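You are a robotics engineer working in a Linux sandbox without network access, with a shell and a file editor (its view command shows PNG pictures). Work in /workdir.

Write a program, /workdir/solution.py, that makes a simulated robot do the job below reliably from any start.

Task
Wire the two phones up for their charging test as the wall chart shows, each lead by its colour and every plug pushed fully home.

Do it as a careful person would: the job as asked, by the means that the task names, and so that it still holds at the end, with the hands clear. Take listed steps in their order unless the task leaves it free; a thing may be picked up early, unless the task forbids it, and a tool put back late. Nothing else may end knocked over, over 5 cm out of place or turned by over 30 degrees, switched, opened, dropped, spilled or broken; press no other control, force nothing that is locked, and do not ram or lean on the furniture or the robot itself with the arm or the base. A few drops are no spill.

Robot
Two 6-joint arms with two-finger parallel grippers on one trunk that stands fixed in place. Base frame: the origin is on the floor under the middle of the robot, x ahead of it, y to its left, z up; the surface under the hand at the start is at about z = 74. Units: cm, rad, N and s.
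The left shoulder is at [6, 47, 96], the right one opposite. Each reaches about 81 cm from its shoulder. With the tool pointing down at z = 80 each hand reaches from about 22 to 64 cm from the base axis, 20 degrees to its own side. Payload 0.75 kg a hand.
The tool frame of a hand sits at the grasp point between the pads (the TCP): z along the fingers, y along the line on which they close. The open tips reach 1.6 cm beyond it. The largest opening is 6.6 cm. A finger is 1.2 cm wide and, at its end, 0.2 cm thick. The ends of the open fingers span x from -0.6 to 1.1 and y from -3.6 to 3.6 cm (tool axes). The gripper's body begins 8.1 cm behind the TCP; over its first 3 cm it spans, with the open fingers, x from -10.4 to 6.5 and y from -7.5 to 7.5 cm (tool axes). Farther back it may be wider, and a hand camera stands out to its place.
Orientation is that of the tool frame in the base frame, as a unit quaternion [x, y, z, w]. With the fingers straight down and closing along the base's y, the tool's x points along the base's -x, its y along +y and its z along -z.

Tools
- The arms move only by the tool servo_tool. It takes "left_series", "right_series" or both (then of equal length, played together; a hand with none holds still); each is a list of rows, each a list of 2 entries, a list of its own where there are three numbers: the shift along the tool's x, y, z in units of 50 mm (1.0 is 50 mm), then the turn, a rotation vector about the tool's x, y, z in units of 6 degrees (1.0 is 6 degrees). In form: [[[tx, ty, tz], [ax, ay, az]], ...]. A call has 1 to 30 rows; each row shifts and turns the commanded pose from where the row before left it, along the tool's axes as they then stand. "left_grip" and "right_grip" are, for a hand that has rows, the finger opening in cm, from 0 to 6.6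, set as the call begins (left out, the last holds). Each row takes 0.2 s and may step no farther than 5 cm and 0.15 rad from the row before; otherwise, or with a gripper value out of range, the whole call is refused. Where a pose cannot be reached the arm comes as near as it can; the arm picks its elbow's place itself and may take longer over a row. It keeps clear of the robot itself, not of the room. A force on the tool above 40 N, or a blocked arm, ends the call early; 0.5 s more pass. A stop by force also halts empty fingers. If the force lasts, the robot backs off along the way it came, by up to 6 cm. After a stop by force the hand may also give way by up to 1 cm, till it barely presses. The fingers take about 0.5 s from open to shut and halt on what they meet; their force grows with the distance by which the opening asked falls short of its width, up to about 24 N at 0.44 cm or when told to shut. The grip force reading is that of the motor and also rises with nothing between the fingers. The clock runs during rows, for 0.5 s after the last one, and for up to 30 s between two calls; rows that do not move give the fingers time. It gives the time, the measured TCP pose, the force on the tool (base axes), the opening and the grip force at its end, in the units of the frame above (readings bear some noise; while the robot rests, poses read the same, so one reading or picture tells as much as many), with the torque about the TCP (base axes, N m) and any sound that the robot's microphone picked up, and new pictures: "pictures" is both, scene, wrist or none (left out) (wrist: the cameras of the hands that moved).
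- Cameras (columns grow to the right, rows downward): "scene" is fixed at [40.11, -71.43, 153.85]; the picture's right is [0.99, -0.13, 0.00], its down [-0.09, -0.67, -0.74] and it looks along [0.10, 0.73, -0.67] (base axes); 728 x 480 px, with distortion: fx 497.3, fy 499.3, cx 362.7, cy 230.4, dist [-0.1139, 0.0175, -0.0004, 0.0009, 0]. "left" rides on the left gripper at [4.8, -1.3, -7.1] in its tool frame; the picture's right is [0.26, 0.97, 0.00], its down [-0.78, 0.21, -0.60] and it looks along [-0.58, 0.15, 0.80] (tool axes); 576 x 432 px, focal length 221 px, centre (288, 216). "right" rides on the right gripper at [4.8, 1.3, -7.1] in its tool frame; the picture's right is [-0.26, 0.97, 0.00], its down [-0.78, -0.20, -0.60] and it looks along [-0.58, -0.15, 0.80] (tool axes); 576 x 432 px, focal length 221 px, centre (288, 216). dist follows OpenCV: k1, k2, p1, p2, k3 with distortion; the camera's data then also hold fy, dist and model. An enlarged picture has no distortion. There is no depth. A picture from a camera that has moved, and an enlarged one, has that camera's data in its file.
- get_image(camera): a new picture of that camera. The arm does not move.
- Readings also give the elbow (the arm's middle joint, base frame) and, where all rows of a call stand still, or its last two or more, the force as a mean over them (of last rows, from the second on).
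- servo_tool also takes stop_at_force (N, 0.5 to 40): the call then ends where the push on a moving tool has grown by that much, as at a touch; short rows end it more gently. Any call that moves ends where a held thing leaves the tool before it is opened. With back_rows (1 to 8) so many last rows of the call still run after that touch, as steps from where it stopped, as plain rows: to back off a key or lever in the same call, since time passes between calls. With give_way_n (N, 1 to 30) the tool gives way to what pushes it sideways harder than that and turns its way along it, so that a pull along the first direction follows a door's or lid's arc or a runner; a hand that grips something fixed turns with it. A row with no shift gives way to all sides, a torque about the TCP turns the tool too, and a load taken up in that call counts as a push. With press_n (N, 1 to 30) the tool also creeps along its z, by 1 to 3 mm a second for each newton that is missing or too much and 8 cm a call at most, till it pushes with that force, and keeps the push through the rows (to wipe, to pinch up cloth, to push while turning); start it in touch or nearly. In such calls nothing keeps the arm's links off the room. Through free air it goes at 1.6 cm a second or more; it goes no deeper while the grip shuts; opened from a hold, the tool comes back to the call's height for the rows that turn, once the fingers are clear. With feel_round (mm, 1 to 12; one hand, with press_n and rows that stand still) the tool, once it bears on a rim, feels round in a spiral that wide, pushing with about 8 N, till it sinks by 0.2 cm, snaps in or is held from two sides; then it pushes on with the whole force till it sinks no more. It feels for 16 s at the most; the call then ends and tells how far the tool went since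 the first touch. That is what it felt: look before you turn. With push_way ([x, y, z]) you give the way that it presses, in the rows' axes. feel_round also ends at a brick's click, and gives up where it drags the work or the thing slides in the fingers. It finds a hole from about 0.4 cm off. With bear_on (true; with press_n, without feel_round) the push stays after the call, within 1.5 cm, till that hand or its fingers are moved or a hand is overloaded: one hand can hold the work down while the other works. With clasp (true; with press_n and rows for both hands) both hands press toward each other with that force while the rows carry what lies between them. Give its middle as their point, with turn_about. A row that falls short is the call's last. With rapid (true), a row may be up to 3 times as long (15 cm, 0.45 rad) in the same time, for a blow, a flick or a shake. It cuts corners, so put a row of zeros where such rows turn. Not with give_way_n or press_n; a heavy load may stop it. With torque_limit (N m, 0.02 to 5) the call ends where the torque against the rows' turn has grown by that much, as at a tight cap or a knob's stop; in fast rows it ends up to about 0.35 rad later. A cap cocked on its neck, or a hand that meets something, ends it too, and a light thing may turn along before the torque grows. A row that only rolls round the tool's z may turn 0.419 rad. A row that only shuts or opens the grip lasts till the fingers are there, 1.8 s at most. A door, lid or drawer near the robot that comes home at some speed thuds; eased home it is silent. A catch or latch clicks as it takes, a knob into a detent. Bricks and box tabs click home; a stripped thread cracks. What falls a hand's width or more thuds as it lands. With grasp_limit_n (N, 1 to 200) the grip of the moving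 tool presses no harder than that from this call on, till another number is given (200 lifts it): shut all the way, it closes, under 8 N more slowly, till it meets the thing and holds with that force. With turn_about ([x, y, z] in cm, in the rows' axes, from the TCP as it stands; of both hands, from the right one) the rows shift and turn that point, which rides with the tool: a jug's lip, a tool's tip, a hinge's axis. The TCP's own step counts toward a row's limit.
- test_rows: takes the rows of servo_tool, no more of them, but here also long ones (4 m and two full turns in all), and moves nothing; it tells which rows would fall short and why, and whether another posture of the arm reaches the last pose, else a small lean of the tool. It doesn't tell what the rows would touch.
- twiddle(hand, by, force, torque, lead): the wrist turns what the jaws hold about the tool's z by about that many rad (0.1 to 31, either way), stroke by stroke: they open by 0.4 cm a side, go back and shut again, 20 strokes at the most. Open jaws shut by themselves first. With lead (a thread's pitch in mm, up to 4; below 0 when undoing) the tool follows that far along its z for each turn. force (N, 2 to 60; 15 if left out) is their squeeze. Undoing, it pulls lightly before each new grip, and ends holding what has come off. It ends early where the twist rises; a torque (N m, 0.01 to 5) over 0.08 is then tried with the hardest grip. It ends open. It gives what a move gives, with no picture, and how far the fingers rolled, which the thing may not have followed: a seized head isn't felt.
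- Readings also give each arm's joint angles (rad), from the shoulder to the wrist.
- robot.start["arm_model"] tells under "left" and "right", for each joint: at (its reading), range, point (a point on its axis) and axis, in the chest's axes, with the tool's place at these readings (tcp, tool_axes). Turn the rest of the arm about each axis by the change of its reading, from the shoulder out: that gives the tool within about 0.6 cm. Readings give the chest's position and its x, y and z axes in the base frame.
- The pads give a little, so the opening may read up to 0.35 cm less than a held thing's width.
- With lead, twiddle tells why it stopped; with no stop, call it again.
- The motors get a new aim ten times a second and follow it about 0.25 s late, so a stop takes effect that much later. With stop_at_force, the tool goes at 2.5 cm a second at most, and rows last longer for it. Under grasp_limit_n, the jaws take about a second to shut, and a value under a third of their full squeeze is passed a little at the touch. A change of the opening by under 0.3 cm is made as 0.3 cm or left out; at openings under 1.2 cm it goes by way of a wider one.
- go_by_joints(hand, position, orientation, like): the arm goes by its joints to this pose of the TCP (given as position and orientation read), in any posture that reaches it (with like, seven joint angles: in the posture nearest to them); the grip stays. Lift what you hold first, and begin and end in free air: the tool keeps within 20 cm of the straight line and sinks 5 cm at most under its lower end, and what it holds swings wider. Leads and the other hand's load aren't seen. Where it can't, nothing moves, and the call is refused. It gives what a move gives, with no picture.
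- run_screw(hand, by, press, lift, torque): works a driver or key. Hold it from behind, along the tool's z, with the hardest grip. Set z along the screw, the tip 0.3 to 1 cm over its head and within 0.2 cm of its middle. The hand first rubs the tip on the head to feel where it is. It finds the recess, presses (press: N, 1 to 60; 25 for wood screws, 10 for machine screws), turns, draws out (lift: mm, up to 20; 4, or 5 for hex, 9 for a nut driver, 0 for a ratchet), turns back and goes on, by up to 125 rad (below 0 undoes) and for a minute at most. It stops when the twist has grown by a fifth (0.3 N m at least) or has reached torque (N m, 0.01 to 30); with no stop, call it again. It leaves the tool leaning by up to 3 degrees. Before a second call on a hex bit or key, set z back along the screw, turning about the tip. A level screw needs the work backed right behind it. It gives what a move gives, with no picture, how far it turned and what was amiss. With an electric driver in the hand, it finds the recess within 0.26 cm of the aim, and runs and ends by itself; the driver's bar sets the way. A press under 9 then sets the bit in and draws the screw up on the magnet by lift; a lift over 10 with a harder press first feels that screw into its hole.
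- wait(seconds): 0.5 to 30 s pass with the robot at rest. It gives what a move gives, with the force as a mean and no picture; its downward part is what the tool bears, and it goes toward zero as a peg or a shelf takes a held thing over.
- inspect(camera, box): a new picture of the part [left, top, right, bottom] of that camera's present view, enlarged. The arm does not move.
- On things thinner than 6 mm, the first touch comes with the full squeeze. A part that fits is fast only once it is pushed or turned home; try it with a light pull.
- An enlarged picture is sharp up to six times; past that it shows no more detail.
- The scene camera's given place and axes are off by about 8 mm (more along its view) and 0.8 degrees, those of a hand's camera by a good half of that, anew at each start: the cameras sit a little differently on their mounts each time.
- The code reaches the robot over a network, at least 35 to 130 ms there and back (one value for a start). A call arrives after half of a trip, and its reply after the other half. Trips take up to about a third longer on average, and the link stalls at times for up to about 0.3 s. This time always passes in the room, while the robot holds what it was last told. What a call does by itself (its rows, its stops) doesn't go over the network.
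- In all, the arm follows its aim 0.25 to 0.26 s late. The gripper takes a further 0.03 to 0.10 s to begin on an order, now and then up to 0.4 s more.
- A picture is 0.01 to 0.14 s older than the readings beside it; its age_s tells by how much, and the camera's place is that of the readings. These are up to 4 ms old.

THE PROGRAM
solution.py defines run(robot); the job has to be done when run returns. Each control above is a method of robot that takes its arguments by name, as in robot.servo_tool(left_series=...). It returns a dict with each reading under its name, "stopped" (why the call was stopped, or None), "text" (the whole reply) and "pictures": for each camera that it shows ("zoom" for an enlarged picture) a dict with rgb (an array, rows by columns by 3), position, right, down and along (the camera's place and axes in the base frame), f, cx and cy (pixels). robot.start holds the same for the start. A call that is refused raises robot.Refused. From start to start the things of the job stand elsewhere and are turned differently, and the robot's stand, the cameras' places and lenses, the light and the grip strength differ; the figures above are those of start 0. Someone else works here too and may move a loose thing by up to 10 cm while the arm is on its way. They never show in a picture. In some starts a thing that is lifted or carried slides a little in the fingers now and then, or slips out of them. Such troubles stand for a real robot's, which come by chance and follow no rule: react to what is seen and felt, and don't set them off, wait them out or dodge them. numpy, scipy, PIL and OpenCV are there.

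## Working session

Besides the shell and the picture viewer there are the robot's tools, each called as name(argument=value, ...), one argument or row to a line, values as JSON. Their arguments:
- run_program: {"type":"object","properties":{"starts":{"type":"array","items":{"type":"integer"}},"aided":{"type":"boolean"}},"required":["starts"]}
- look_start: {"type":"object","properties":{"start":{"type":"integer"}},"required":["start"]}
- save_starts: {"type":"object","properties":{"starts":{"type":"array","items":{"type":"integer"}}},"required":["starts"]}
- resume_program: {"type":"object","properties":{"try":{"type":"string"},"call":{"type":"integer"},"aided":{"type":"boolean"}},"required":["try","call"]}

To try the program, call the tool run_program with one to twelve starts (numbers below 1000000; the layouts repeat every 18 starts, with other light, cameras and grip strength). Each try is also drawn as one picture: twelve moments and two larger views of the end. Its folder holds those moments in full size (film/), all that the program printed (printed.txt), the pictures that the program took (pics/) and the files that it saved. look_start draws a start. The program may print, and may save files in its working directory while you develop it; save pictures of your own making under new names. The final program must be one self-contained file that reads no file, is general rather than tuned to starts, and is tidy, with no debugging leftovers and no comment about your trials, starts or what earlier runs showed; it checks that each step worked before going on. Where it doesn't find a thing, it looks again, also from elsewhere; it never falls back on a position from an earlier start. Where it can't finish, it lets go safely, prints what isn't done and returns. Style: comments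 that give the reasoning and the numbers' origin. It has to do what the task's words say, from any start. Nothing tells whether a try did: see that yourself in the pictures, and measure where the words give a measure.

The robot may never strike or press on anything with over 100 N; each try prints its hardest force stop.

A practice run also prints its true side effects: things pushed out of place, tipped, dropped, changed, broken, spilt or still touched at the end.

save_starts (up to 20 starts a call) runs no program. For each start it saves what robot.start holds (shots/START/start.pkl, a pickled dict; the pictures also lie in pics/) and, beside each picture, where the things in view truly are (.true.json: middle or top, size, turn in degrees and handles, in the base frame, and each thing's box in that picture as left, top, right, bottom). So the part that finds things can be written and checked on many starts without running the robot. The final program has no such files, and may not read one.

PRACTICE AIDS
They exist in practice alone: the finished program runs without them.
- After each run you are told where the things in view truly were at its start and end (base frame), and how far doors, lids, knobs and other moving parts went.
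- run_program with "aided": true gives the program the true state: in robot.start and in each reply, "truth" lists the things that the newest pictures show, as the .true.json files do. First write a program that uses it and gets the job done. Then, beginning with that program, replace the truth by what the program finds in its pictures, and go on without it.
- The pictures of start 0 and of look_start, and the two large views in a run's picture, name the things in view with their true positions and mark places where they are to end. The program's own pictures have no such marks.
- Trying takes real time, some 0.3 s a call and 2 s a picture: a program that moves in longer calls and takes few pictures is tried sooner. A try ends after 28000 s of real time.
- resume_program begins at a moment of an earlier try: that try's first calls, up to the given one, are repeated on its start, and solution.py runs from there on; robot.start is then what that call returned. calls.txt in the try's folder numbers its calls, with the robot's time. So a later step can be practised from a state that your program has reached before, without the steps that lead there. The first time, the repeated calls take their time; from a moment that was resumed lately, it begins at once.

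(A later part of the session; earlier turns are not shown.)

```bash
cd /workdir && sed -n 1,560p solution.py
```

```text
import copy
import itertools

import cv2
import numpy as np
from scipy.ndimage import gaussian_filter1d
from scipy.optimize import least_squares
from scipy.spatial import ConvexHull
from scipy.spatial.transform import Rotation

# ---------------------------------------------------------------------------
# Poses: 4 x 4 matrices, lengths in cm.
# ---------------------------------------------------------------------------


def pose(position=(0, 0, 0), axes=None):
    matrix = np.eye(4)
    matrix[:3, 3] = position
    if axes is not None:
        matrix[:3, :3] = axes
    return matrix


def shift(x=0.0, y=0.0, z=0.0):
    return pose((x, y, z))


def turn(axis, degrees):
    return pose(axes=Rotation.from_euler(axis, degrees, degrees=True).as_matrix())


def inverse(matrix):
    axes = matrix[:3, :3].T
    return pose(-axes @ matrix[:3, 3], axes)


def carry(matrix, points):
    return np.asarray(points, float) @ matrix[:3, :3].T + matrix[:3, 3]


def carry_all(matrices, points):
    """A list of points as each of many poses carries it."""
    return points @ np.swapaxes(matrices[..., :3, :3], -1, -2) + matrices[..., None, :3, 3]


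def twist(matrix):
    """A small pose as six numbers: its shift and its rotation vector."""
    return np.r_[matrix[:3, 3], Rotation.from_matrix(matrix[:3, :3]).as_rotvec()]


def untwist(six):
    return pose(six[:3], Rotation.from_rotvec(six[3:]).as_matrix())


def heading(matrix):
    """Direction of a frame's x axis seen from above, in degrees."""
    return float(np.degrees(np.arctan2(matrix[1, 0], matrix[0, 0])))


def upright(x, y, z, degrees):
    return shift(x, y, z) @ turn("z", degrees)


def levelled(matrix):
    return upright(*matrix[:3, 3], heading(matrix))


def turned(where, step, count, axis="z", about=(0, 0, 0)):
    """A pose, and then the same turned about one of its axes by up to `count` steps (degrees) to either side."""
    return [where @ pose(about) @ turn(axis, k * step) @ pose(np.negative(about))
            for k in sorted(range(-count, count + 1), key=abs)]


def nearest(points, others):
    """For each point, how far off the nearest of the others is, seen from above."""
    return np.linalg.norm(points[..., None, :2] - others[:, :2], axis=-1).min(-1)


def hand_axes(pitch):
    """Tool axes with the fingers pointing along +x, `pitch` degrees downward."""
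    return turn("y", 90.0 + pitch)


def unit(vectors):
    return vectors / (np.linalg.norm(vectors, axis=-1, keepdims=True) + 1e-12)


def spots(xs, ys, zs):
    """All points with one of these x, one of these y and one of these z."""
    return np.stack(np.meshgrid(xs, ys, zs), -1).reshape(-1, 3).astype(float)


def spread(cm, degrees):
    """Standard deviations of a pose along and about its own axes."""
    return np.r_[np.broadcast_to(cm, 3), np.radians(np.broadcast_to(degrees, 3))]


# ---------------------------------------------------------------------------
# Pictures, and fitting a known shape to their edges.
# ---------------------------------------------------------------------------

# Weights on (r, g, b) whose sum is higher inside an outline than outside it.
DARKER = (-0.33, -0.34, -0.33)
BRIGHTER = (0.33, 0.34, 0.33)
LESS_GREEN = (0.0, -1.0, 0.0)
MORE_RED = (1.0, 0.0, 0.0)
REDDER = (0.8, -0.8, 0.0)
BLUER = (-0.7, -0.2, 0.9)
MORE_BLUE = (0.0, 0.0, 1.0)
YELLOWER = (0.6, 0.2, -0.8)


class View:
    """A picture from a hand camera, with the poses of camera and tool."""

    def __init__(self, picture, tool, mount, opening):
        self.rgb = np.asarray(picture["rgb"], np.float32)
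        self.f = picture["f"]
        # The given centre counts from the picture's corner, arrays from a pixel's middle.
        self.centre = np.array([picture["cx"], picture["cy"]]) - 0.5
        self.size = np.array(self.rgb.shape[1::-1])
        self.tool = tool
        self.camera = tool @ mount
        self.eye = self.camera[:3, 3]
        self.opening = opening

    def painted(self, tint, weights):
        """The same view in plain grey, but for what has this tint (0 to 1 by pixel), which gets these weights."""
        view = copy.copy(self)
        view.rgb = 128 + 100 * tint[..., None] * np.float32(weights)
        return view

    def pixels(self, points):
        local = (np.asarray(points, float) - self.eye) @ self.camera[:3, :3]
        return self.centre + self.f * local[..., :2] / np.maximum(local[..., 2:], 0.1)

    def rays(self, pixels):
        flat = (np.asarray(pixels, float) - self.centre) / self.f
        return np.concatenate([flat, np.ones_like(flat[..., :1])], -1) @ self.camera[:3, :3].T

    def inside(self, pixels, margin=3):
        return np.all((pixels > margin) & (pixels < self.size - 1 - margin), axis=-1)

    def behind(self, points, solid, where, margin=0.0):
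        """Which points does a convex solid (its face planes, posed at `where`) hide?"""
        back = inverse(where)
        start = solid[:, :3] @ carry(back, self.eye) + solid[:, 3] - margin
        slope = carry(back, points) @ solid[:, :3].T + solid[:, 3] - margin - start
        with np.errstate(divide="ignore", invalid="ignore"):
            crossing = -start / slope
        enter = np.where(slope < 0, crossing, 0.0).max(-1)
        leave = np.where(slope > 0, crossing, 1.0).min(-1)
        return enter < np.minimum(leave, 1.0)

    def behind_fingers(self, points, margin=0.08):
        hidden = np.zeros(len(points), bool)
        for side in (-1, 1):
            where = self.tool @ shift(y=side * self.opening / 2)
            for solid in FINGER_SOLIDS[side]:
                hidden |= self.behind(points, solid, where, margin)
        return hidden

    def over_fingers(self, points, margin=0.08):
        """Which points show in the picture where a finger is, before it or behind it?"""
        return self.behind_fingers(self.eye + 40.0 * unit(points - self.eye), margin)


class Outline:
    """Points on a thing's edges, in its own frame.

    Each has the edge's direction (the inside lies to its left, as the camera
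    sees it), colour weights that tell inside from outside, and a part name.
    """

    def __init__(self, points, tangents, weights, part):
        self.points = np.asarray(points, float).reshape(-1, 3)
        self.tangents = np.broadcast_to(tangents, self.points.shape)
        self.weights = np.broadcast_to(weights, self.points.shape)
        self.parts = np.broadcast_to(part, len(self.points))

    def __add__(self, other):
        return Outline(*(np.concatenate([a, b]) for a, b in zip(self.columns(), other.columns())))

    def __getitem__(self, chosen):
        return Outline(*(column[chosen] for column in self.columns()))

    def columns(self):
        return self.points, self.tangents, self.weights, self.parts


def line(start, end, count, weights, part, span=(0.06, 0.94)):
    start, end = np.array(start, float), np.array(end, float)
    along = np.linspace(*span, count)[:, None]
    return Outline(start + along * (end - start), unit(end - start), weights, part)


def rectangle(y, z, width, height, counts, weights, part):
    """A rectangle about (y, z) on a front, which is the plane x = 0 seen from -x."""
    corners = [(0, y + a * width / 2, z + b * height / 2) for a, b in ((1, -1), (-1, -1), (-1, 1), (1, 1))]
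    sides = [line(corners[k], corners[(k + 1) % 4], counts[k % 2], weights, part, (0.12, 0.88))
             for k in range(4)]
    return sum(sides[1:], sides[0])


def circle(y, z, radius, count, weights, part):
    angle = np.arange(count) * 2 * np.pi / count
    zero = np.zeros(count)
    return Outline(np.c_[zero, y - radius * np.cos(angle), z + radius * np.sin(angle)],
                   np.c_[zero, np.sin(angle), np.cos(angle)], weights, part)


def normals_in(view, points, tangents):
    """Pixels of edge points, and the direction in the picture that leads outside."""
    pixels = view.pixels(points)
    along = unit(view.pixels(points + 0.01 * tangents) - pixels)
    return pixels, np.stack([-along[..., 1], along[..., 0]], -1)


def sample(image, pixels):
    """Values of an image at a 2-D array of pixel places."""
    return cv2.remap(image, np.asarray(pixels, np.float32), None, cv2.INTER_LINEAR,
                     borderMode=cv2.BORDER_REPLICATE)


def find_edges(view, pixels, normals, weights, reach, any_colour=False):
    """Along each normal, the offset of the likeliest edge, and whether there is one.

    With `any_colour`, a step of any other kind than the expected one also counts, though less.
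    """
    offsets = np.arange(-reach - 3, reach + 3.01, 0.5)
    across = pixels[:, None] + offsets[None, :, None] * normals[:, None]
    sideways = normals[:, None, ::-1] * (1, -1)
    profile = sum(sample(view.rgb, across + k * sideways) for k in (-1.5, -0.5, 0.5, 1.5)) / 4
    slopes = gaussian_filter1d(profile, 2.2, axis=1, order=1, mode="nearest")
    slope = np.einsum("nsk,nk->ns", slopes, weights)
    if any_colour:
        slope = np.minimum(slope, -0.6 * np.linalg.norm(slopes, axis=2))
    # Scaled so that a sharp step gives its height as a share of the local brightness.
    level = gaussian_filter1d(profile.max(2), 5, axis=1, mode="nearest").mean(1, keepdims=True)
    step = -6.5 * slope / (level + 15)
    peak = np.zeros(step.shape, bool)
    peak[:, 4:-4] = (step[:, 4:-4] >= step[:, 3:-5]) & (step[:, 4:-4] > step[:, 5:-3])
    peak &= step > 0.09
    merit = np.where(peak, np.sqrt(np.abs(step)) * np.exp(-0.5 * (offsets / reach) ** 2), 0)
    best = np.clip(merit.argmax(1), 1, len(offsets) - 2)
    before, top, after = (step[np.arange(len(best)), best + k] for k in (-1, 0, 1))
    fraction = np.clip(0.5 * (before - after) / (before - 2 * top + after - 1e-9), -1, 1)
    return offsets[best] + 0.5 * fraction, merit.max(1) > 0


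class Fit:
    """A fitted pose, the number of edge points in view, and the count and the share of them that agree with it."""

    def __init__(self, where, agree):
        self.pose, self.in_view = where, len(agree)
        self.count = int(agree.sum())
        self.share = self.count / max(1, self.in_view)


def slide_outline(view, outline_of, guesses, reach, step, depths=(0,), any_colour=False):
    """The pose near one of the `guesses` whose outline best meets the picture's edges, by trying all.

    Each is shifted across the line of sight by up to `reach` in steps of
    `step`, and along it by each of `depths` (all cm). The likeliest guess comes first.
    """
    steps = np.arange(-round(reach / step), round(reach / step) + 1) * step
    best, found, image = -np.inf, guesses[0], None
    for rank, guess in enumerate(guesses):
        outline = outline_of(view, guess)
        outline = outline[view.inside(view.pixels(carry(guess, outline.points)), -60)]
        if len(outline.points) < 5:
            continue
        outline = outline[::1 + len(outline.points) // 100]
        points = carry(guess, outline.points)
        if image is None:
            sight = points.mean(0) - view.eye
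            right = unit(np.cross(sight, (0.01, 0, 1)))
            shifts = spots(steps, steps, depths) @ np.array([right, np.cross(unit(sight), right), unit(sight)])
            width = max(1.5, step * view.f / np.linalg.norm(sight))
            image = cv2.GaussianBlur(view.rgb, (0, 0), width / 2)
        normals = normals_in(view, points, outline.tangents @ guess[:3, :3].T)[1]
        pixels = view.pixels(points + shifts[:, None])
        inner, outer = sample(image, pixels - width * normals), sample(image, pixels + width * normals)
        contrast = np.sum((inner - outer) * outline.weights, 2)
        if any_colour:
            contrast = np.maximum(contrast, 0.6 * np.linalg.norm(inner - outer, axis=2))
        contrast /= np.maximum(inner, outer).max(2) + 15
        score = np.mean(np.clip(contrast, -0.25, 0.25) * view.inside(pixels), axis=1)
        # Where the picture leaves it open, as along parallel edges, the first guess should stand.
        score -= 0.007 * np.linalg.norm(shifts, axis=1) / reach + 0.001 * rank
        if score.max() > best:
            best, found = score.max(), pose(shifts[score.argmax()]) @ guess
    return found


def fit_outline(view, outline_of, guess, deviation, reach, any_colour=False, start=None):
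    """Move a thing from `start`, or else from `guess`, till its outline lies on the picture's edges.

    outline_of(view, pose) gives the edge points that can be seen. `deviation`
    says how well the guess is trusted; `reach` (cm) is how far from the
    outline edges are sought at first. It then shrinks to about two pixels.
    """
    where = guess if start is None else start
    for stage in (1.0, 0.6, 0.35, 0.2, 0.1, 0.0):
        outline = outline_of(view, where)
        outline = outline[view.inside(view.pixels(carry(where, outline.points)))]
        if not len(outline.points):
            return Fit(guess, np.array([], bool))
        points = carry(where, outline.points)
        pixels, normals = normals_in(view, points, outline.tangents @ where[:3, :3].T)
        span = max(2.5, stage * reach * view.f / np.median(np.linalg.norm(points - view.eye, axis=1)))
        offsets, found = find_edges(view, pixels, normals, outline.weights, span, any_colour)
        targets = pixels + offsets[:, None] * normals
        for _ in range(4):
            misses = np.sum((targets - view.pixels(carry(where, outline.points))) * normals, 1)
            rates = miss_rates(view, where, outline.points, normals)
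            # Cauchy weights drop stray edges. Neighbouring points err alike,
            # so each counts as if it were good to a pixel or so only.
            scale = max(0.6, span / 4)
            trust = found / (1 + (misses / scale) ** 2) / (2 * scale) ** 2
            information = np.diag(deviation ** -2.0) + (rates.T * trust) @ rates
            pull = rates.T @ (trust * misses) - twist(inverse(guess) @ where) / deviation ** 2
            where = where @ untwist(np.linalg.solve(information, pull))
    return Fit(where, found & (np.abs(misses) < 1.2))


def best_fit(view, outline_of, starts, deviation, reach, any_colour=False):
    """The best of the fits from several poses, the likeliest first. One that is plainly right ends the search."""
    best = None
    for start in starts:
        fit = fit_outline(view, outline_of, start, deviation, reach, any_colour)
        if best is None or fit.share > best.share + 0.04:
            best = fit
        if best.share > 0.9:
            break
    return best


def miss_rates(view, where, points, normals):
    """How fast each point moves along its normal (px) as the thing shifts and turns."""
    local = inverse(view.camera) @ where
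    seen = carry(local, points)
    depth = np.maximum(seen[:, 2:], 0.1)
    gradient = np.c_[normals, -np.sum(normals * seen[:, :2], 1, keepdims=True) / depth] * view.f / depth
    gradient = gradient @ local[:3, :3]
    return np.c_[gradient, np.cross(points, gradient)]


# ---------------------------------------------------------------------------
# The shapes of the fingers, plugs and devices. The sizes were measured by
# fitting these same shapes to enlarged pictures from several sides.
# ---------------------------------------------------------------------------

TABLE = 74.0
CORD_WIDTH = 0.4
CORD_GAUGE = (0.2, 0.62)  # how wide a single cord reads in the fingers, which it may cross aslant
CORD_LENGTH = 37.0  # between the plugs' sleeves

# A finger in tool axes, y counted outward from the pad. Its end is an edge
# along x; from there it widens and leans outward up to a round knuckle.
FINGER_NEAR, FINGER_FAR = (0.78, 0.0, 1.6), (-0.19, -0.01, 1.59)
FINGER_OUTER, FINGER_BACK, FINGER_SIDE = (0.78, 0.23, 1.6), (-2.66, 0.69, -5.21), (1.82, 2.43, -3.51)
FINGER_BLADE = [FINGER_NEAR, FINGER_FAR, FINGER_OUTER, (-0.19, 0.23, 1.59), FINGER_BACK, FINGER_SIDE,
                (2.12, 0.65, -3.41), (-2.66, 2.6, -5.21)]
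FINGER_KNUCKLE = [(x, y, z) for y in (0.78, 2.55) for x, z in
                  [(-2.7, -8.0), (-2.7, -5.3), *((1.6 + 1.23 * np.sin(angle), 1.23 * np.cos(angle) - 5.17)
                                                 for angle in np.linspace(0, np.pi, 9))]]


def hull(corners):
    """The face planes of a convex solid."""
    return np.unique(ConvexHull(corners).equations.round(6), axis=0)


def box_solid(low, high):
    return np.c_[np.vstack([np.eye(3), -np.eye(3)]), np.r_[np.negative(high), low]]


FINGER_SOLIDS = {side: [hull(np.multiply(corners, (1, side, 1))) for corners in (FINGER_BLADE, FINGER_KNUCKLE)]
                 for side in (-1, 1)}


def finger_outline(opening):
    """The straight edges of both fingers near their ends, in tool axes."""
    pieces = []
    for side in (-1, 1):
        for start, end, count, span in ((FINGER_OUTER, FINGER_SIDE, 14, (0.04, 0.6)),
                                        (FINGER_FAR, FINGER_NEAR, 6, (0.2, 0.8)),
                                        (FINGER_BACK, FINGER_FAR, 18, (0.35, 0.96))):
            start, end = (np.multiply(np.add(p, (0, opening / 2, 0)), (1, side, 1)) for p in (start, end))
            piece = line(start, end, count, DARKER, "finger", span)
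            piece.tangents = piece.tangents * -side
            pieces.append(piece)
    return sum(pieces[1:], pieces[0])


def rounded_section(x, width, height, radius):
    angles = (np.repeat(np.arange(4), 4) + np.tile(np.linspace(0, 1, 4), 4)) * np.pi / 2
    corners = np.repeat([(1, 1), (-1, 1), (-1, -1), (1, -1)], 4, axis=0)
    middle = corners * (width / 2 - radius, height / 2 - radius)
    return np.c_[np.full(16, x), middle + radius * np.c_[np.cos(angles), np.sin(angles)]]


class PlugShape:
    """A plug: a rounded body, a metal tip before it and a sleeve on the cord behind.

    Its frame lies in the middle of the shoulder, which meets the device when
    the plug is home; x points to the tip and y along the body's width.
    """

    SLEEVE = 0.9
    BEVEL = 0.04

    def __init__(self, name, length, width, height, radius, tip, tip_width, tip_height):
        self.name, self.length, self.width, self.height, self.tip = name, length, width, height, tip
        self.round = tip_width == tip_height
        # How wide it reads in the fingers. A cord that is caught as well, if only in a rounded corner, adds 0.05 cm.
        self.gauge = (width - 0.2, width + 0.045)
        edge = self.BEVEL
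        body = [rounded_section(x, width - 2 * less, height - 2 * less, radius - less)
                for x, less in ((0, edge), (-edge, 0), (edge - length, 0), (-length, edge))]
        metal = [rounded_section(x, tip_width - less, tip_height - less,
                                 0.499 * (tip_width - less) if self.round else 0.01)
                 for x, less in ((0, 0), (tip - 0.2, 0), (tip, 0.45 * tip_height))]
        sleeve = [rounded_section(x, size, size, 0.499 * size)
                  for x, size in ((-length, 0.73), (-length - self.SLEEVE, 0.53))]
        self.corners = {"body": np.vstack(body), "tip": np.vstack(metal), "sleeve": np.vstack(sleeve)}
        self.solids = {part: hull(corners) for part, corners in self.corners.items()}
        # Between the top and the back. It is bevelled, and so it serves to find the plug but not to measure it.
        flat = width / 2 - radius
        self.rim = line((-length, -flat, height / 2), (-length, flat, height / 2), 14, 0.0, "rim")
        self.box = spots((-length - self.SLEEVE, tip), (-width / 2, width / 2), (-height / 2, height / 2))

    def outline(self, view, where, weights):
        """The silhouette of body and sleeve. The metal mirrors its surroundings and is left out."""
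        pieces = []
        for part in ("body", "sleeve"):
            corners = self.corners[part]
            pixels = view.pixels(carry(where, corners))
            ring = cv2.convexHull(pixels.astype(np.float32), returnPoints=False)[::-1, 0]
            if len(ring) < 3:
                continue
            # Points evenly spaced round the silhouette, as the picture shows it.
            ring = np.r_[ring, ring[0]]
            run = np.r_[0, np.cumsum(np.linalg.norm(np.diff(pixels[ring], axis=0), axis=1) + 1e-6)]
            places = np.linspace(0, run[-1], 90 if part == "body" else 36, endpoint=False)
            index = np.searchsorted(run, places, side="right") - 1
            start, end = corners[ring[index]], corners[ring[index + 1]]
            points = start + ((places - run[index]) / np.diff(run)[index])[:, None] * (end - start)
            far = view.eye + 200.0 * unit(carry(where, points) - view.eye)
            other = self.solids["sleeve" if part == "body" else "body"]
            keep = ~view.behind(far, other, where, 0.03) & ~view.behind(far, self.cord(), where)
            keep &= ~view.behind(carry(where, points), self.solids["tip"], where, -0.02)
            names = np.where(points[:, 0] > -0.1, "shoulder", part)
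            pieces.append(Outline(points, unit(end - start), weights, names)[keep])
        return sum(pieces, Outline([], (1, 0, 0), weights, "body"))

    def cord(self):
        """Face planes of the first centimetre of cord behind the sleeve."""
        back, half = self.length + self.SLEEVE, CORD_WIDTH / 2 + 0.01
        return box_solid((-back - 1.0, -half, -half), (-back, half, half))


BANANA = PlugShape("banana", 2.8, 1.1, 1.1, 0.23, 1.6, 0.4, 0.4)
WIDE = PlugShape("wide USB", 2.7, 1.7, 0.96, 0.21, 0.9, 1.2, 0.45)
SMALL = PlugShape("small USB", 2.4, 1.3, 0.81, 0.18, 0.65, 0.84, 0.27)

PLUG_WEIGHTS = {"black": LESS_GREEN, "red": REDDER, "blue": BLUER, "white": MORE_BLUE}

# A device's frame lies on the table under the middle of its front, with x
# pointing into the device and z up. Sockets are given as (y, z) on the front.
SOCKETS = {
    "supply": {"MINUS": (3.0, 4.0), "PLUS": (-3.0, 4.0)},
    "meter": {"MINUS": (7.6, 4.0), "PLUS": (3.04, 4.0), "OUT A": (-2.85, 4.0), "OUT B": (-7.6, 4.0)},
    "holder": {"white phone": (5.5, 4.0), "blue phone": (-5.5, 4.0)},
}


# Depth, half width and height of each device.
DEVICE_SIZES = {"supply": (19.6, 6.3, 15.0), "meter": (14.0, 10.0, 9.6), "holder": (15.2, 11.0, 4.7)}

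DEVICE_BOXES = {name: [box_solid((0, -half, 0), (depth, half, height))]
                for name, (depth, half, height) in DEVICE_SIZES.items()}
# The supply's two knobs stand out above its sockets, and must not be touched.
DEVICE_BOXES["supply"] += [box_solid((-1.3, y - 0.9, 6.4), (0, y + 0.9, 8.2)) for y in (-3, 3)]


# The upright strokes of the word over each socket, by their y from its middle. Close by, a finger may hide
# the socket itself, and then they alone tell where the device is sideways.
STROKES = {"MINUS": (1.40, 0.86, 0.60, 0.34, -0.09, -0.35, -0.78), "PLUS": (1.16, 0.52, -0.06, -0.49),
           "OUT A": (1.39, 0.89, 0.64, 0.20, -0.23), "OUT B": (1.41, 0.91, 0.65, 0.22, -0.21, -0.89)}


def socket_outline(name, y, z):
    outline = (rectangle(y, z, 1.33, 0.57, (8, 4), DARKER, name) if name.startswith("OUT")
               else circle(y, z, 0.75, 24, LESS_GREEN, name) + circle(y, z, 0.24, 8, DARKER, name))
    return sum((rectangle(y + stroke, z + 1.335, 0.13, 0.2, (0, 2), DARKER, "print") for stroke in STROKES[name]),
               outline)


def meter_outline():
    outline = line((0.1, 10, 0.55), (0.1, -10, 0.55), 30, MORE_RED, "case")
    outline += line((0.28, 10.1, 9), (0.28, 10.1, 1), 8, YELLOWER, "case")
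    outline += line((0.28, -10.07, 1), (0.28, -10.07, 9), 8, YELLOWER, "case")
    for name, (y, z) in SOCKETS["meter"].items():
        outline += socket_outline(name, y, z)
    for y in (4.3, -4.3):
        outline += rectangle(y, 7.34, 7.6, 1.82, (12, 4), DARKER, "display")
    return outline


def supply_outline():
    corners = [(0, 6.1, 14.8), (0, 6.1, 0.6), (0, -6.1, 0.6), (0, -6.1, 14.8)]
    outline = rectangle(0, 9.8, 10.0, 2.0, (12, 4), DARKER, "display")
    outline += rectangle(0, 12.32, 10.0, 2.2, (12, 4), DARKER, "display")
    for start, end in zip(corners, corners[1:]):
        outline += line(start, end, 20, BRIGHTER, "case")
    for name, (y, z) in SOCKETS["supply"].items():
        outline += socket_outline(name, y, z)
    return outline


def holder_outline():
    # The base is taken at the shine on its top edge: its foot is lost in its shadow.
    outline = line((0.63, 10.9, 1.32), (0.63, -10.9, 1.32), 30, BRIGHTER, "case")
    for ends in (((3.4, 10.9, 1.37), (0.7, 10.9, 1.37)), ((0.63, 10.9, 1.2), (0.63, 10.9, 0.3)),
                 ((0.7, -10.9, 1.37), (3.4, -10.9, 1.37)), ((0.63, -10.9, 0.3), (0.63, -10.9, 1.2))):
        outline += line(*ends, 4, LESS_GREEN, "case")
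    for (name, (y, z)), weights in zip(SOCKETS["holder"].items(), (BRIGHTER, BLUER)):
        outline += rectangle(y, z, 0.96, 0.36, (8, 4), DARKER, name)
        outline += line((0, y + 2.6, 3.41), (0, y - 2.6, 3.41), 14, weights, "case")
        screen = [(0.43, y + 3.34, 4.71), (0.43, y - 3.34, 4.71), (14.75, y - 3.34, 4.71), (14.75, y + 3.34, 4.71)]
        for k, count in enumerate((14, 14, 8, 14)):
            outline += line(screen[k], screen[(k + 1) % 4], count, np.negative(weights), "display", (0.1, 0.9))
    return outline


DEVICE_OUTLINES = {"meter": meter_outline(), "supply": supply_outline(), "holder": holder_outline()}



# ---------------------------------------------------------------------------
# Finding things roughly, by their colours.
# ---------------------------------------------------------------------------


def ramp(values, zero, one):
    return np.clip((values - zero) / (one - zero), 0, 1).astype(np.float32)


def colour_maps(view):
    """How surely each pixel has each colour, from 0 to 1.

    Colours are taken relative to the green mat, which cancels the camera's
    cast and exposure. In logs of r / g and b / g, greys lie 0.25 and 0.15
    above the mat; white is 0.5 lighter than it and black 0.6 darker.
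    """
    logs = np.log(cv2.GaussianBlur(view.rgb, (0, 0), 0.6) + 4.0)
    redness, blueness, light = logs[..., 0] - logs[..., 1], logs[..., 2] - logs[..., 1], logs[..., 1]
    mat = (redness < -0.03) & (blueness < 0.0) & (redness + blueness < -0.25) & (light > np.log(40))
```

```bash
cd /workdir && tail -12 runs/045_start3607/calls.txt | cut -c1-260; cat runs/045_start3607/printed.txt | tail; grep -n "^class \|^def " solution.py
```

```text
506 781.1 s inspect
507 783.1 s servo_tool
508 784.9 s servo_tool
509 784.9 s inspect
510 785.2 s inspect
511 787.1 s servo_tool
512 788.8 s servo_tool
513 788.9 s inspect
514 789.2 s inspect
515 791.3 s servo_tool
516 794.5 s servo_tool
517 794.5 s get_image
16:def pose(position=(0, 0, 0), axes=None):
24:def shift(x=0.0, y=0.0, z=0.0):
28:def turn(axis, degrees):
32:def inverse(matrix):
37:def carry(matrix, points):
41:def carry_all(matrices, points):
46:def twist(matrix):
51:def untwist(six):
55:def heading(matrix):
60:def upright(x, y, z, degrees):
64:def levelled(matrix):
68:def turned(where, step, count, axis="z", about=(0, 0, 0)):
74:def nearest(points, others):
79:def hand_axes(pitch):
84:def unit(vectors):
88:def spots(xs, ys, zs):
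93:def spread(cm, degrees):
113:class View:
168:class Outline:
191:def line(start, end, count, weights, part, span=(0.06, 0.94)):
197:def rectangle(y, z, width, height, counts, weights, part):
205:def circle(y, z, radius, count, weights, part):
212:def normals_in(view, points, tangents):
219:def sample(image, pixels):
225:def find_edges(view, pixels, normals, weights, reach, any_colour=False):
251:class Fit:
260:def slide_outline(view, outline_of, guesses, reach, step, depths=(0,), any_colour=False):
296:def fit_outline(view, outline_of, guess, deviation, reach, any_colour=False, start=None):
327:def best_fit(view, outline_of, starts, deviation, reach, any_colour=False):
339:def miss_rates(view, where, points, normals):
370:def hull(corners):
375:def box_solid(low, high):
383:def finger_outline(opening):
397:def rounded_section(x, width, height, radius):
404:class PlugShape:
494:def socket_outline(name, y, z):
501:def meter_outline():
512:def supply_outline():
523:def holder_outline():
547:def ramp(values, zero, one):
551:def colour_maps(view):
574:def open_view(view):
599:def rough_device(view, name):
616:def plug_stencil(degrees, cell):
630:class Plan:
678:def top_pixels(view, shape, where):
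686:def filled(view, shape, where):
692:def crowded(view, shape, where):
701:def overlaid(view, shape, where):
716:class Setback(Exception):
720:class Miss(Setback):
724:class Device:
785:class End:
903:def camera_pose(picture):
908:class Chain:
987:def difference(start, end):
992:def displaced(start, six):
996:def route(start, targets, step, angle=0.14):
1006:class Arm:
1199:def hands_apart(tools, other):
1206:class Hand(Arm):
1736:def bow(first, second):
1745:def waist(plug):
1750:class Overview:
1934:def wall_chart(supply, meter, holder):
1948:def fit_offsets(hands, devices, sightings):
1977:class Job:
2249:def run(robot):
```

```bash
cd /workdir && sed -n 1930,2250p solution.py
```

```text
# The job.
# ---------------------------------------------------------------------------


def wall_chart(supply, meter, holder):
    """The leads' ends in pairs, each with its socket."""
    ends = [End("red", BANANA, meter, "PLUS"), End("red", BANANA, supply, "PLUS"),
            End("black", BANANA, supply, "MINUS"), End("black", BANANA, meter, "MINUS"),
            End("blue", WIDE, meter, "OUT B"), End("blue", SMALL, holder, "blue phone"),
            End("white", WIDE, meter, "OUT A"), End("white", SMALL, holder, "white phone")]
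    for index, end in enumerate(ends):
        end.partner = ends[index ^ 1]
    # The two USB leads have to cross. In this order the white one stays on top, and they do not get linked.
    for earlier, later in ((4, 6), (6, 5), (5, 7)):
        ends[later].after = ends[earlier]
    return ends


def fit_offsets(hands, devices, sightings):
    """Set the joints' offsets and the devices' poses so that the sightings agree. Gives how far each still misses.

    The joints read up to 6 degrees wrong, which puts the hand up to 4 cm off.
    But the devices stand still and level on the table, whichever hand sees
    them from wherever. A sighting is (hand, device, told pose, joint readings,
    device's pose in the tool's frame), and should be good to 0.2 cm and 0.7 degrees.
    """
    def misses(values):
        for hand, offsets in zip(hands, values[:12].reshape(2, 6)):
            hand.set_offsets(offsets)
        for device, (x, y, degrees) in zip(devices, values[12:].reshape(-1, 3)):
            device.pose = upright(x, y, TABLE, degrees)
        return np.array([twist(inverse(device.pose @ middle) @ told @ hand.chain.slant(angles) @ seen @ middle)
                         for hand, device, told, angles, seen in sightings]) / spread(0.2, 0.7)

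    middle = shift(z=4)
    first = np.r_[np.zeros(12), np.ravel([(*device.pose[:2, 3], heading(device.pose)) for device in devices])]
    best = least_squares(lambda values: np.r_[values[:12] / np.radians(3), misses(values).ravel()], first,
                         loss="soft_l1", x_scale="jac").x
    return np.abs(misses(best)).max(1)


# The hand's (pitch, yaw, roll) in degrees for sighting the meter and its own device, spread over those of the work.
METER_SIGHTS = ((48, -20, 0), (72, 0, 0), (58, 15, -25), (60, -25, 30))
OWN_SIGHTS = ((46, 0, 0), (64, -20, 20))
MOST_SETBACKS = 6


class Job:
    def __init__(self, robot):
        self.devices = supply, self.meter, holder = [Device(name) for name in ("supply", "meter", "holder")]
        self.ends = wall_chart(*self.devices)
        self.hands = left, right = [Hand(robot, side, self.devices) for side in ("left", "right")]
        left.twin, right.twin = right, left
        # Each hand watches over the leads between the meter and the device on its own side.
        self.own = {left: supply, right: holder}
        self.watcher = right  # the hand on whose side the work goes on
        self.calibrated = False
        self.end = None  # the end in hand

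    def use(self, hand):
        """Only one arm moves about over the bench at a time."""
        hand.twin.park()
        hand.parked = False
        return hand

    def waiting(self):
        return [end for end in self.ends if not end.home and end.setbacks < MOST_SETBACKS]

    # -- Finding --------------------------------------------------------------

    def calibrate(self):
        """Find the devices and the arms' offsets, and once more if the sightings do not agree."""
        for _ in range(2):
            sightings = []
            for hand in self.hands:
                self.use(hand).survey([self.meter, self.own[hand]])
                for device, sights in ((self.meter, METER_SIGHTS), (self.own[hand], OWN_SIGHTS)):
                    seen = [hand.sight(device, *angles) for angles in sights if device.sure]
                    sightings += [(hand, device, *sighting) for sighting in seen if sighting]
            self.survey()
            if all(sum(sighting[0] is hand for sighting in sightings) >= 3 for hand in self.hands):
                misses = fit_offsets(self.hands, self.devices, sightings)
                self.calibrated = np.percentile(misses, 80) < 3.5
                if self.calibrated:
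                    return
        raise Setback("the devices cannot be made out well enough")

    def survey(self):
        """Find the devices that are in doubt. What the nearer hand cannot find, the other looks for."""
        for anything in (False, True):
            for hand in (self.watcher, self.watcher.twin):
                missing = [device for device in self.devices
                           if not device.sure and (anything or device in (self.meter, self.own[hand]))]
                if missing:
                    self.use(hand).survey(missing)
        for device in self.devices:
            if device.pose is None:
                raise Setback(f"the {device.name} is not to be seen")
            device.level()
            device.sure = True

    # -- Choosing -------------------------------------------------------------

    def options(self, hand):
        """The ends on this hand's side that are due and whose plugs it sees: (hindrance, end, overview)."""
        waiting = self.waiting()
        ends = [end for end in waiting if end.wing == hand.sign and end.after not in waiting]
        if not ends:
            return []
        overview = Overview(self.use(hand), self.ends, (self.meter.pose + self.own[hand].pose)[1, 3] / 2)
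        seen = [end for end in ends if end in overview.plugs]
        for end in ends if not seen else ():
            end.setbacks += 2
            end.trouble = "the plug is not to be seen"
            # It may have stayed in the socket's mouth at the last try. The check at the end will show that.
            end.home = end.hand is not None and end.setbacks < MOST_SETBACKS
        return [(overview.hindrance(end) + 0.6 * end.setbacks, end, overview) for end in seen]

    def ways(self, hand, end):
        """The ways in which this hand can put this end in, with the other one's help at the meter.

        Each is (merit, pitch, roll), the best first. Under 40 degrees of pitch
        the hand's camera would sweep the table.
        """
        ways, helper = [], hand.twin
        holds = helper.holds(self.meter) if end.device is self.meter else None
        for end.roll in (0, -15, 15, -30, 30) if end.shape.round else (0,):
            for pitch in range(40, 77, 6):
                merit = hand.putting_merit(end, pitch)
                if merit > 0 and holds:
                    hold_merit, _ = helper.best_hold(end, end.socket() @ end.grip(pitch), holds)
                    merit = np.sqrt(merit) * (0.1 + hold_merit)
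                if merit > 0:
                    ways.append((merit, pitch, end.roll))
        end.roll = 0
        return sorted(ways, reverse=True)

    def best_way(self, end, ways, plug):
        """Of both hands' ways, the best for a plug that lies at `plug`: (merit, hand, pitch, roll)."""
        best = (0.0, None, 0, 0)
        for hand in self.hands:
            takings = {}
            for merit, pitch, roll in ways[hand]:
                if merit > best[0]:
                    if pitch not in takings:
                        takings[pitch] = np.sqrt(max(0.0, hand.taking_merit(plug @ end.grip(pitch))))
                    if merit * takings[pitch] > best[0]:
                        best = (merit * takings[pitch], hand, pitch, roll)
        return best

    # -- Doing ----------------------------------------------------------------

    def seat(self, hand, end, push):
        """Run `push` on the held plug, with the other hand on the meter if it goes there, and let go."""
        end.hand, helper, hold = hand, hand.twin, None
        if end.device is self.meter:
            _, hold = helper.best_hold(end, end.socket() @ inverse(hand.held), helper.holds(self.meter))
        try:
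            if hold is not None:
                helper.hold_down(hold)
            push(end)
            end.home = True
        finally:
            hand.relax()
            if not end.home:
                hand.draw_out(end)
            if hold is not None:
                helper.release()
        hand.let_go(end)

    def plug_in(self, hand, end, overview):
        plug = overview.plugs[end]
        try:
            plug = self.use(hand).grasp(end, plug, end.pitch)
            hand.lift()
            hand.check_grip(end)
            hand.bring(end)
            self.seat(hand, end, hand.put_in)
        finally:
            if hand.held is not None:
                # A bare spot gives the next try a better start.
                hand.put_down(end, next((place for place in overview.spots_for(end, 0)
                                         if hand.taking_merit(place @ end.grip(end.pitch)) > 0.1), plug))

    def lay_aside(self, end, overview, places, will_do=lambda place: True):
        """Move a plug to the first of these places that will do, with whichever hand can."""
        self.end, plug = end, overview.plugs[end]
        end.moves += 1
        # Upright fingers have their whole ends at one height, which a high grip needs.
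        high = overview.crowded[end] or end.snagged
        pitches = (82, 72, 87, 64, 56, 48, 40) if high else (64, 56, 76, 85, 48, 40)
        grips = [(hand, pitch) for hand in (overview.hand, overview.hand.twin) for pitch in pitches
                 if end.fumbles < 2 and hand.taking_merit(plug @ end.grip(pitch)) > 0.05]
        for place in filter(will_do, places):
            for hand, pitch in grips:
                if hand.taking_merit(place @ end.grip(pitch)) > 0.1:
                    try:
                        self.use(hand).grasp(end, plug, pitch, high)
                        hand.lift(3.0 if high else 0.0)
                    finally:
                        if hand.held is not None:
                            hand.put_down(end, place)
                    return
        if grips:
            raise Setback("there is no place to lay the plug aside")
        self.draw_aside(end, overview)

    def draw_aside(self, end, overview):
        """Move a plug by its cord, where the mat is bare on both sides of that."""
        end.fumbles, plug = 0, levelled(overview.plugs[end])

        def room(behind):
            fingers = carry(plug, spots(-behind - np.array([1.8, 2.6]), (-1.3, 1.3), 0))
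            return min(0.5, overview.plan.room(fingers).min())
        for behind, pitch in itertools.product(sorted((3, 5, 7), key=room, reverse=True), (56, 72)):
            grip = shift(x=-behind) @ end.grip(pitch)
            for hand in (overview.hand, overview.hand.twin):
                if hand.taking_merit(plug @ grip) > 0.05:
                    return self.use(hand).draw_back(end, plug, grip)
        raise Setback("the plug cannot be reached")

    def connect(self, end, overview):
        """Put this end's plug in, or else clear the way for that."""
        self.end, covered, tangle = end, overview.covered_by(end), overview.tangle()
        if tangle:
            upper, past = tangle
            return self.lay_aside(upper, overview, overview.spots_for(upper, 0, past=past))
        if overview.hemmed_in(end):
            return self.lay_aside(end, overview, overview.spots_for(end, 0))
        if covered:
            return self.lay_aside(covered[0], overview, overview.spots_for(covered[0], 0, (end, end.partner)))
        ways = {hand: self.ways(hand, end) for hand in self.hands}
        ideal = max((way[0] for way in sum(ways.values(), [])), default=0)
        merit, hand, end.pitch, end.roll = self.best_way(end, ways, overview.plugs[end])
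        # A way that is far worse than the ideal one is not worth the move that it saves.
        if merit > 0.4 * ideal / (1 + end.moves):
            return self.plug_in(hand, end, overview)
        if not ideal or end.moves > 4:
            raise Setback("the socket cannot be reached with the plug")
        end.roll = 0

        def will_do(place):
            # Let go, the plug swings away from its partner by up to 40 degrees as the lead straightens.
            swung = place @ turn("z", 35 * overview.side(end))
            return all(self.best_way(end, ways, plug)[0] > 0.5 * ideal for plug in (place, swung))
        return self.lay_aside(end, overview, overview.spots_for(end, 1), will_do)

    def step(self):
        """Do the least hindered end, staying on one side of the bench while that goes well."""
        if not self.calibrated:
            self.calibrate()
        self.survey()
        options = []
        for hand in (self.watcher, self.watcher.twin):
            if not any(option[0] == 0 for option in options):
                options += self.options(hand)
        if options:
            least, end, overview = min(options, key=lambda option: option[0])
            # A plug creeps when its partner is moved, so of the two the one nearer to another cord goes first.
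            pair = [other for hindrance, other, _ in options if hindrance == least and other.colour == end.colour]
            self.watcher = overview.hand
            self.connect(min(pair, key=overview.leeway), overview)

    def check(self, end):
        """Look whether this plug is still home and square, and push it home again if it is not. True if it was."""
        self.survey()
        self.end, hand = end, self.use(end.hand)
        depths = []
        for seen in (hand.see_seated(end, nearer) for nearer in (0, 3)):
            if seen is not None:
                # The depth is seen to 0.1 cm, and a cord's pull leans a USB plug that is home by some degrees.
                if seen[0, 3] > -0.15 and seen[0, 0] > np.cos(np.radians(9)):
                    return True
                depths.append(seen[0, 3])
        end.trouble = "it has come loose"
        end.setbacks += 1
        if depths:
            hand.grasp_at_socket(end, np.mean(depths))
        end.home = False
        try:
            if depths:
                self.seat(hand, end, hand.put_back_in)
        finally:
            if hand.held is not None:
                hand.put_down(end, end.device.pose @ shift(-8, end.place[1, 3], end.shape.height / 2))
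        return False

    def attempt(self, action, *arguments):
        """Run one step. After a setback the devices are sought anew, as one of them may have been moved."""
        self.end = None
        try:
            return action(*arguments)
        except Setback as setback:
            for end in [self.end] if self.end else self.waiting():
                end.setbacks += 1
                end.trouble = str(setback)
            for device in self.devices:
                device.sure = False
            return False

    def do(self):
        for _ in range(4):
            while self.waiting():
                self.attempt(self.step)
            seated = sorted((end for end in self.ends if end.home),
                            key=lambda end: (end.hand.parked, end.socket()[1, 3]))
            doubtful = [end for end in seated if not self.attempt(self.check, end)]
            if not doubtful and all(end.home for end in self.ends):
                break
            # An end that was given up gets half as many tries again, now that the others are out of its way.
            for end in self.ends:
                end.setbacks = min(end.setbacks, MOST_SETBACKS // 2)
        for hand in self.hands:
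            self.attempt(hand.park)
        for end in self.ends:
            if not end.home or end in doubtful:
                print(f"Not done: {end}: {end.trouble}.")


def run(robot):
    Job(robot).do()
```

```bash
cd /workdir && grep -n "def park" -A32 solution.py; tail -5 runs/045_start3607/notes.txt | cut -c1-220
```

```text
1241:    def park(self):
1242-        """Go out of the other arm's way. High up, the hand can point down only on its own side of the middle."""
1243-        for _ in range(3):
1244-            if not self.parked:
1245-                self.rise()
1246-                clear = shift(30, self.sign * max(12, self.sign * self.tool[1, 3]), 102) @ hand_axes(90)
1247-                self.parked = self.travel(clear, self.parking, grip=FULL_OPEN)
1248-        if not self.parked:
1249-            raise Setback(f"the {self.side} arm cannot get out of the way")
1250-
1251-    def clearance(self, tools, balls=HAND_BALLS):
1252-        """The least gap (cm) between the hand at this pose, or at each of many, and a device."""
1253-        middles = carry_all(np.asarray(tools), balls[:, :3])
1254-        gaps = []
1255-        for device in self.devices:
1256-            for box in DEVICE_BOXES[device.name]:
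1257-                outside = np.maximum(carry(inverse(device.pose), middles) @ box[:, :3].T + box[:, 3], 0)
1258-                gaps.append(np.linalg.norm(outside, axis=-1) - balls[:, 3])
1259-        return np.min(gaps, axis=(0, -1))
1260-
1261-    def ease_of(self, *targets):
1262-        """How well the arm can take these poses: 1 at best, 0 or less if it cannot."""
1263-        worst, angles = 1.0, self.ready
1264-        for target in targets:
1265-            if worst > 0:
1266-                angles = self.chain.posture(target, angles)
1267-                worst = min(worst, self.chain.ease(angles))
1268-        return worst
1269-
1270-    # -- Looking --------------------------------------------------------------
1271-
1272-    def look_from(self, x, y, z, axes):
1273-        """Bring the camera to this place, or as near as the arm can, and give its whole view."""
497 R SEATED white wide USB plug into meter OUT A [-0.06  0.01  0.08] [ 1.  -2.4  0.2] 1.0 88 (0.99, 108)
502 L SEATED red banana plug into meter PLUS [-0.    0.   -0.01] [ 0.7 -0.1 -0.3] 1.0 52 (1.0, 125)
506 L SEATED black banana plug into meter MINUS [-0.02  0.01 -0.01] [ 0.1 -0.1 -0. ] 0.87 46 (0.98, 112)
510 L SEATED red banana plug into supply PLUS [ 0.05  0.   -0.01] [ 0.7 -0.1  0.1] 0.93 54 (1.0, 98)
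514 L SEATED black banana plug into supply MINUS [ 0.05  0.02 -0.01] [ 1.5 -0.1  0.5] 0.76 44 (0.99, 94)
```

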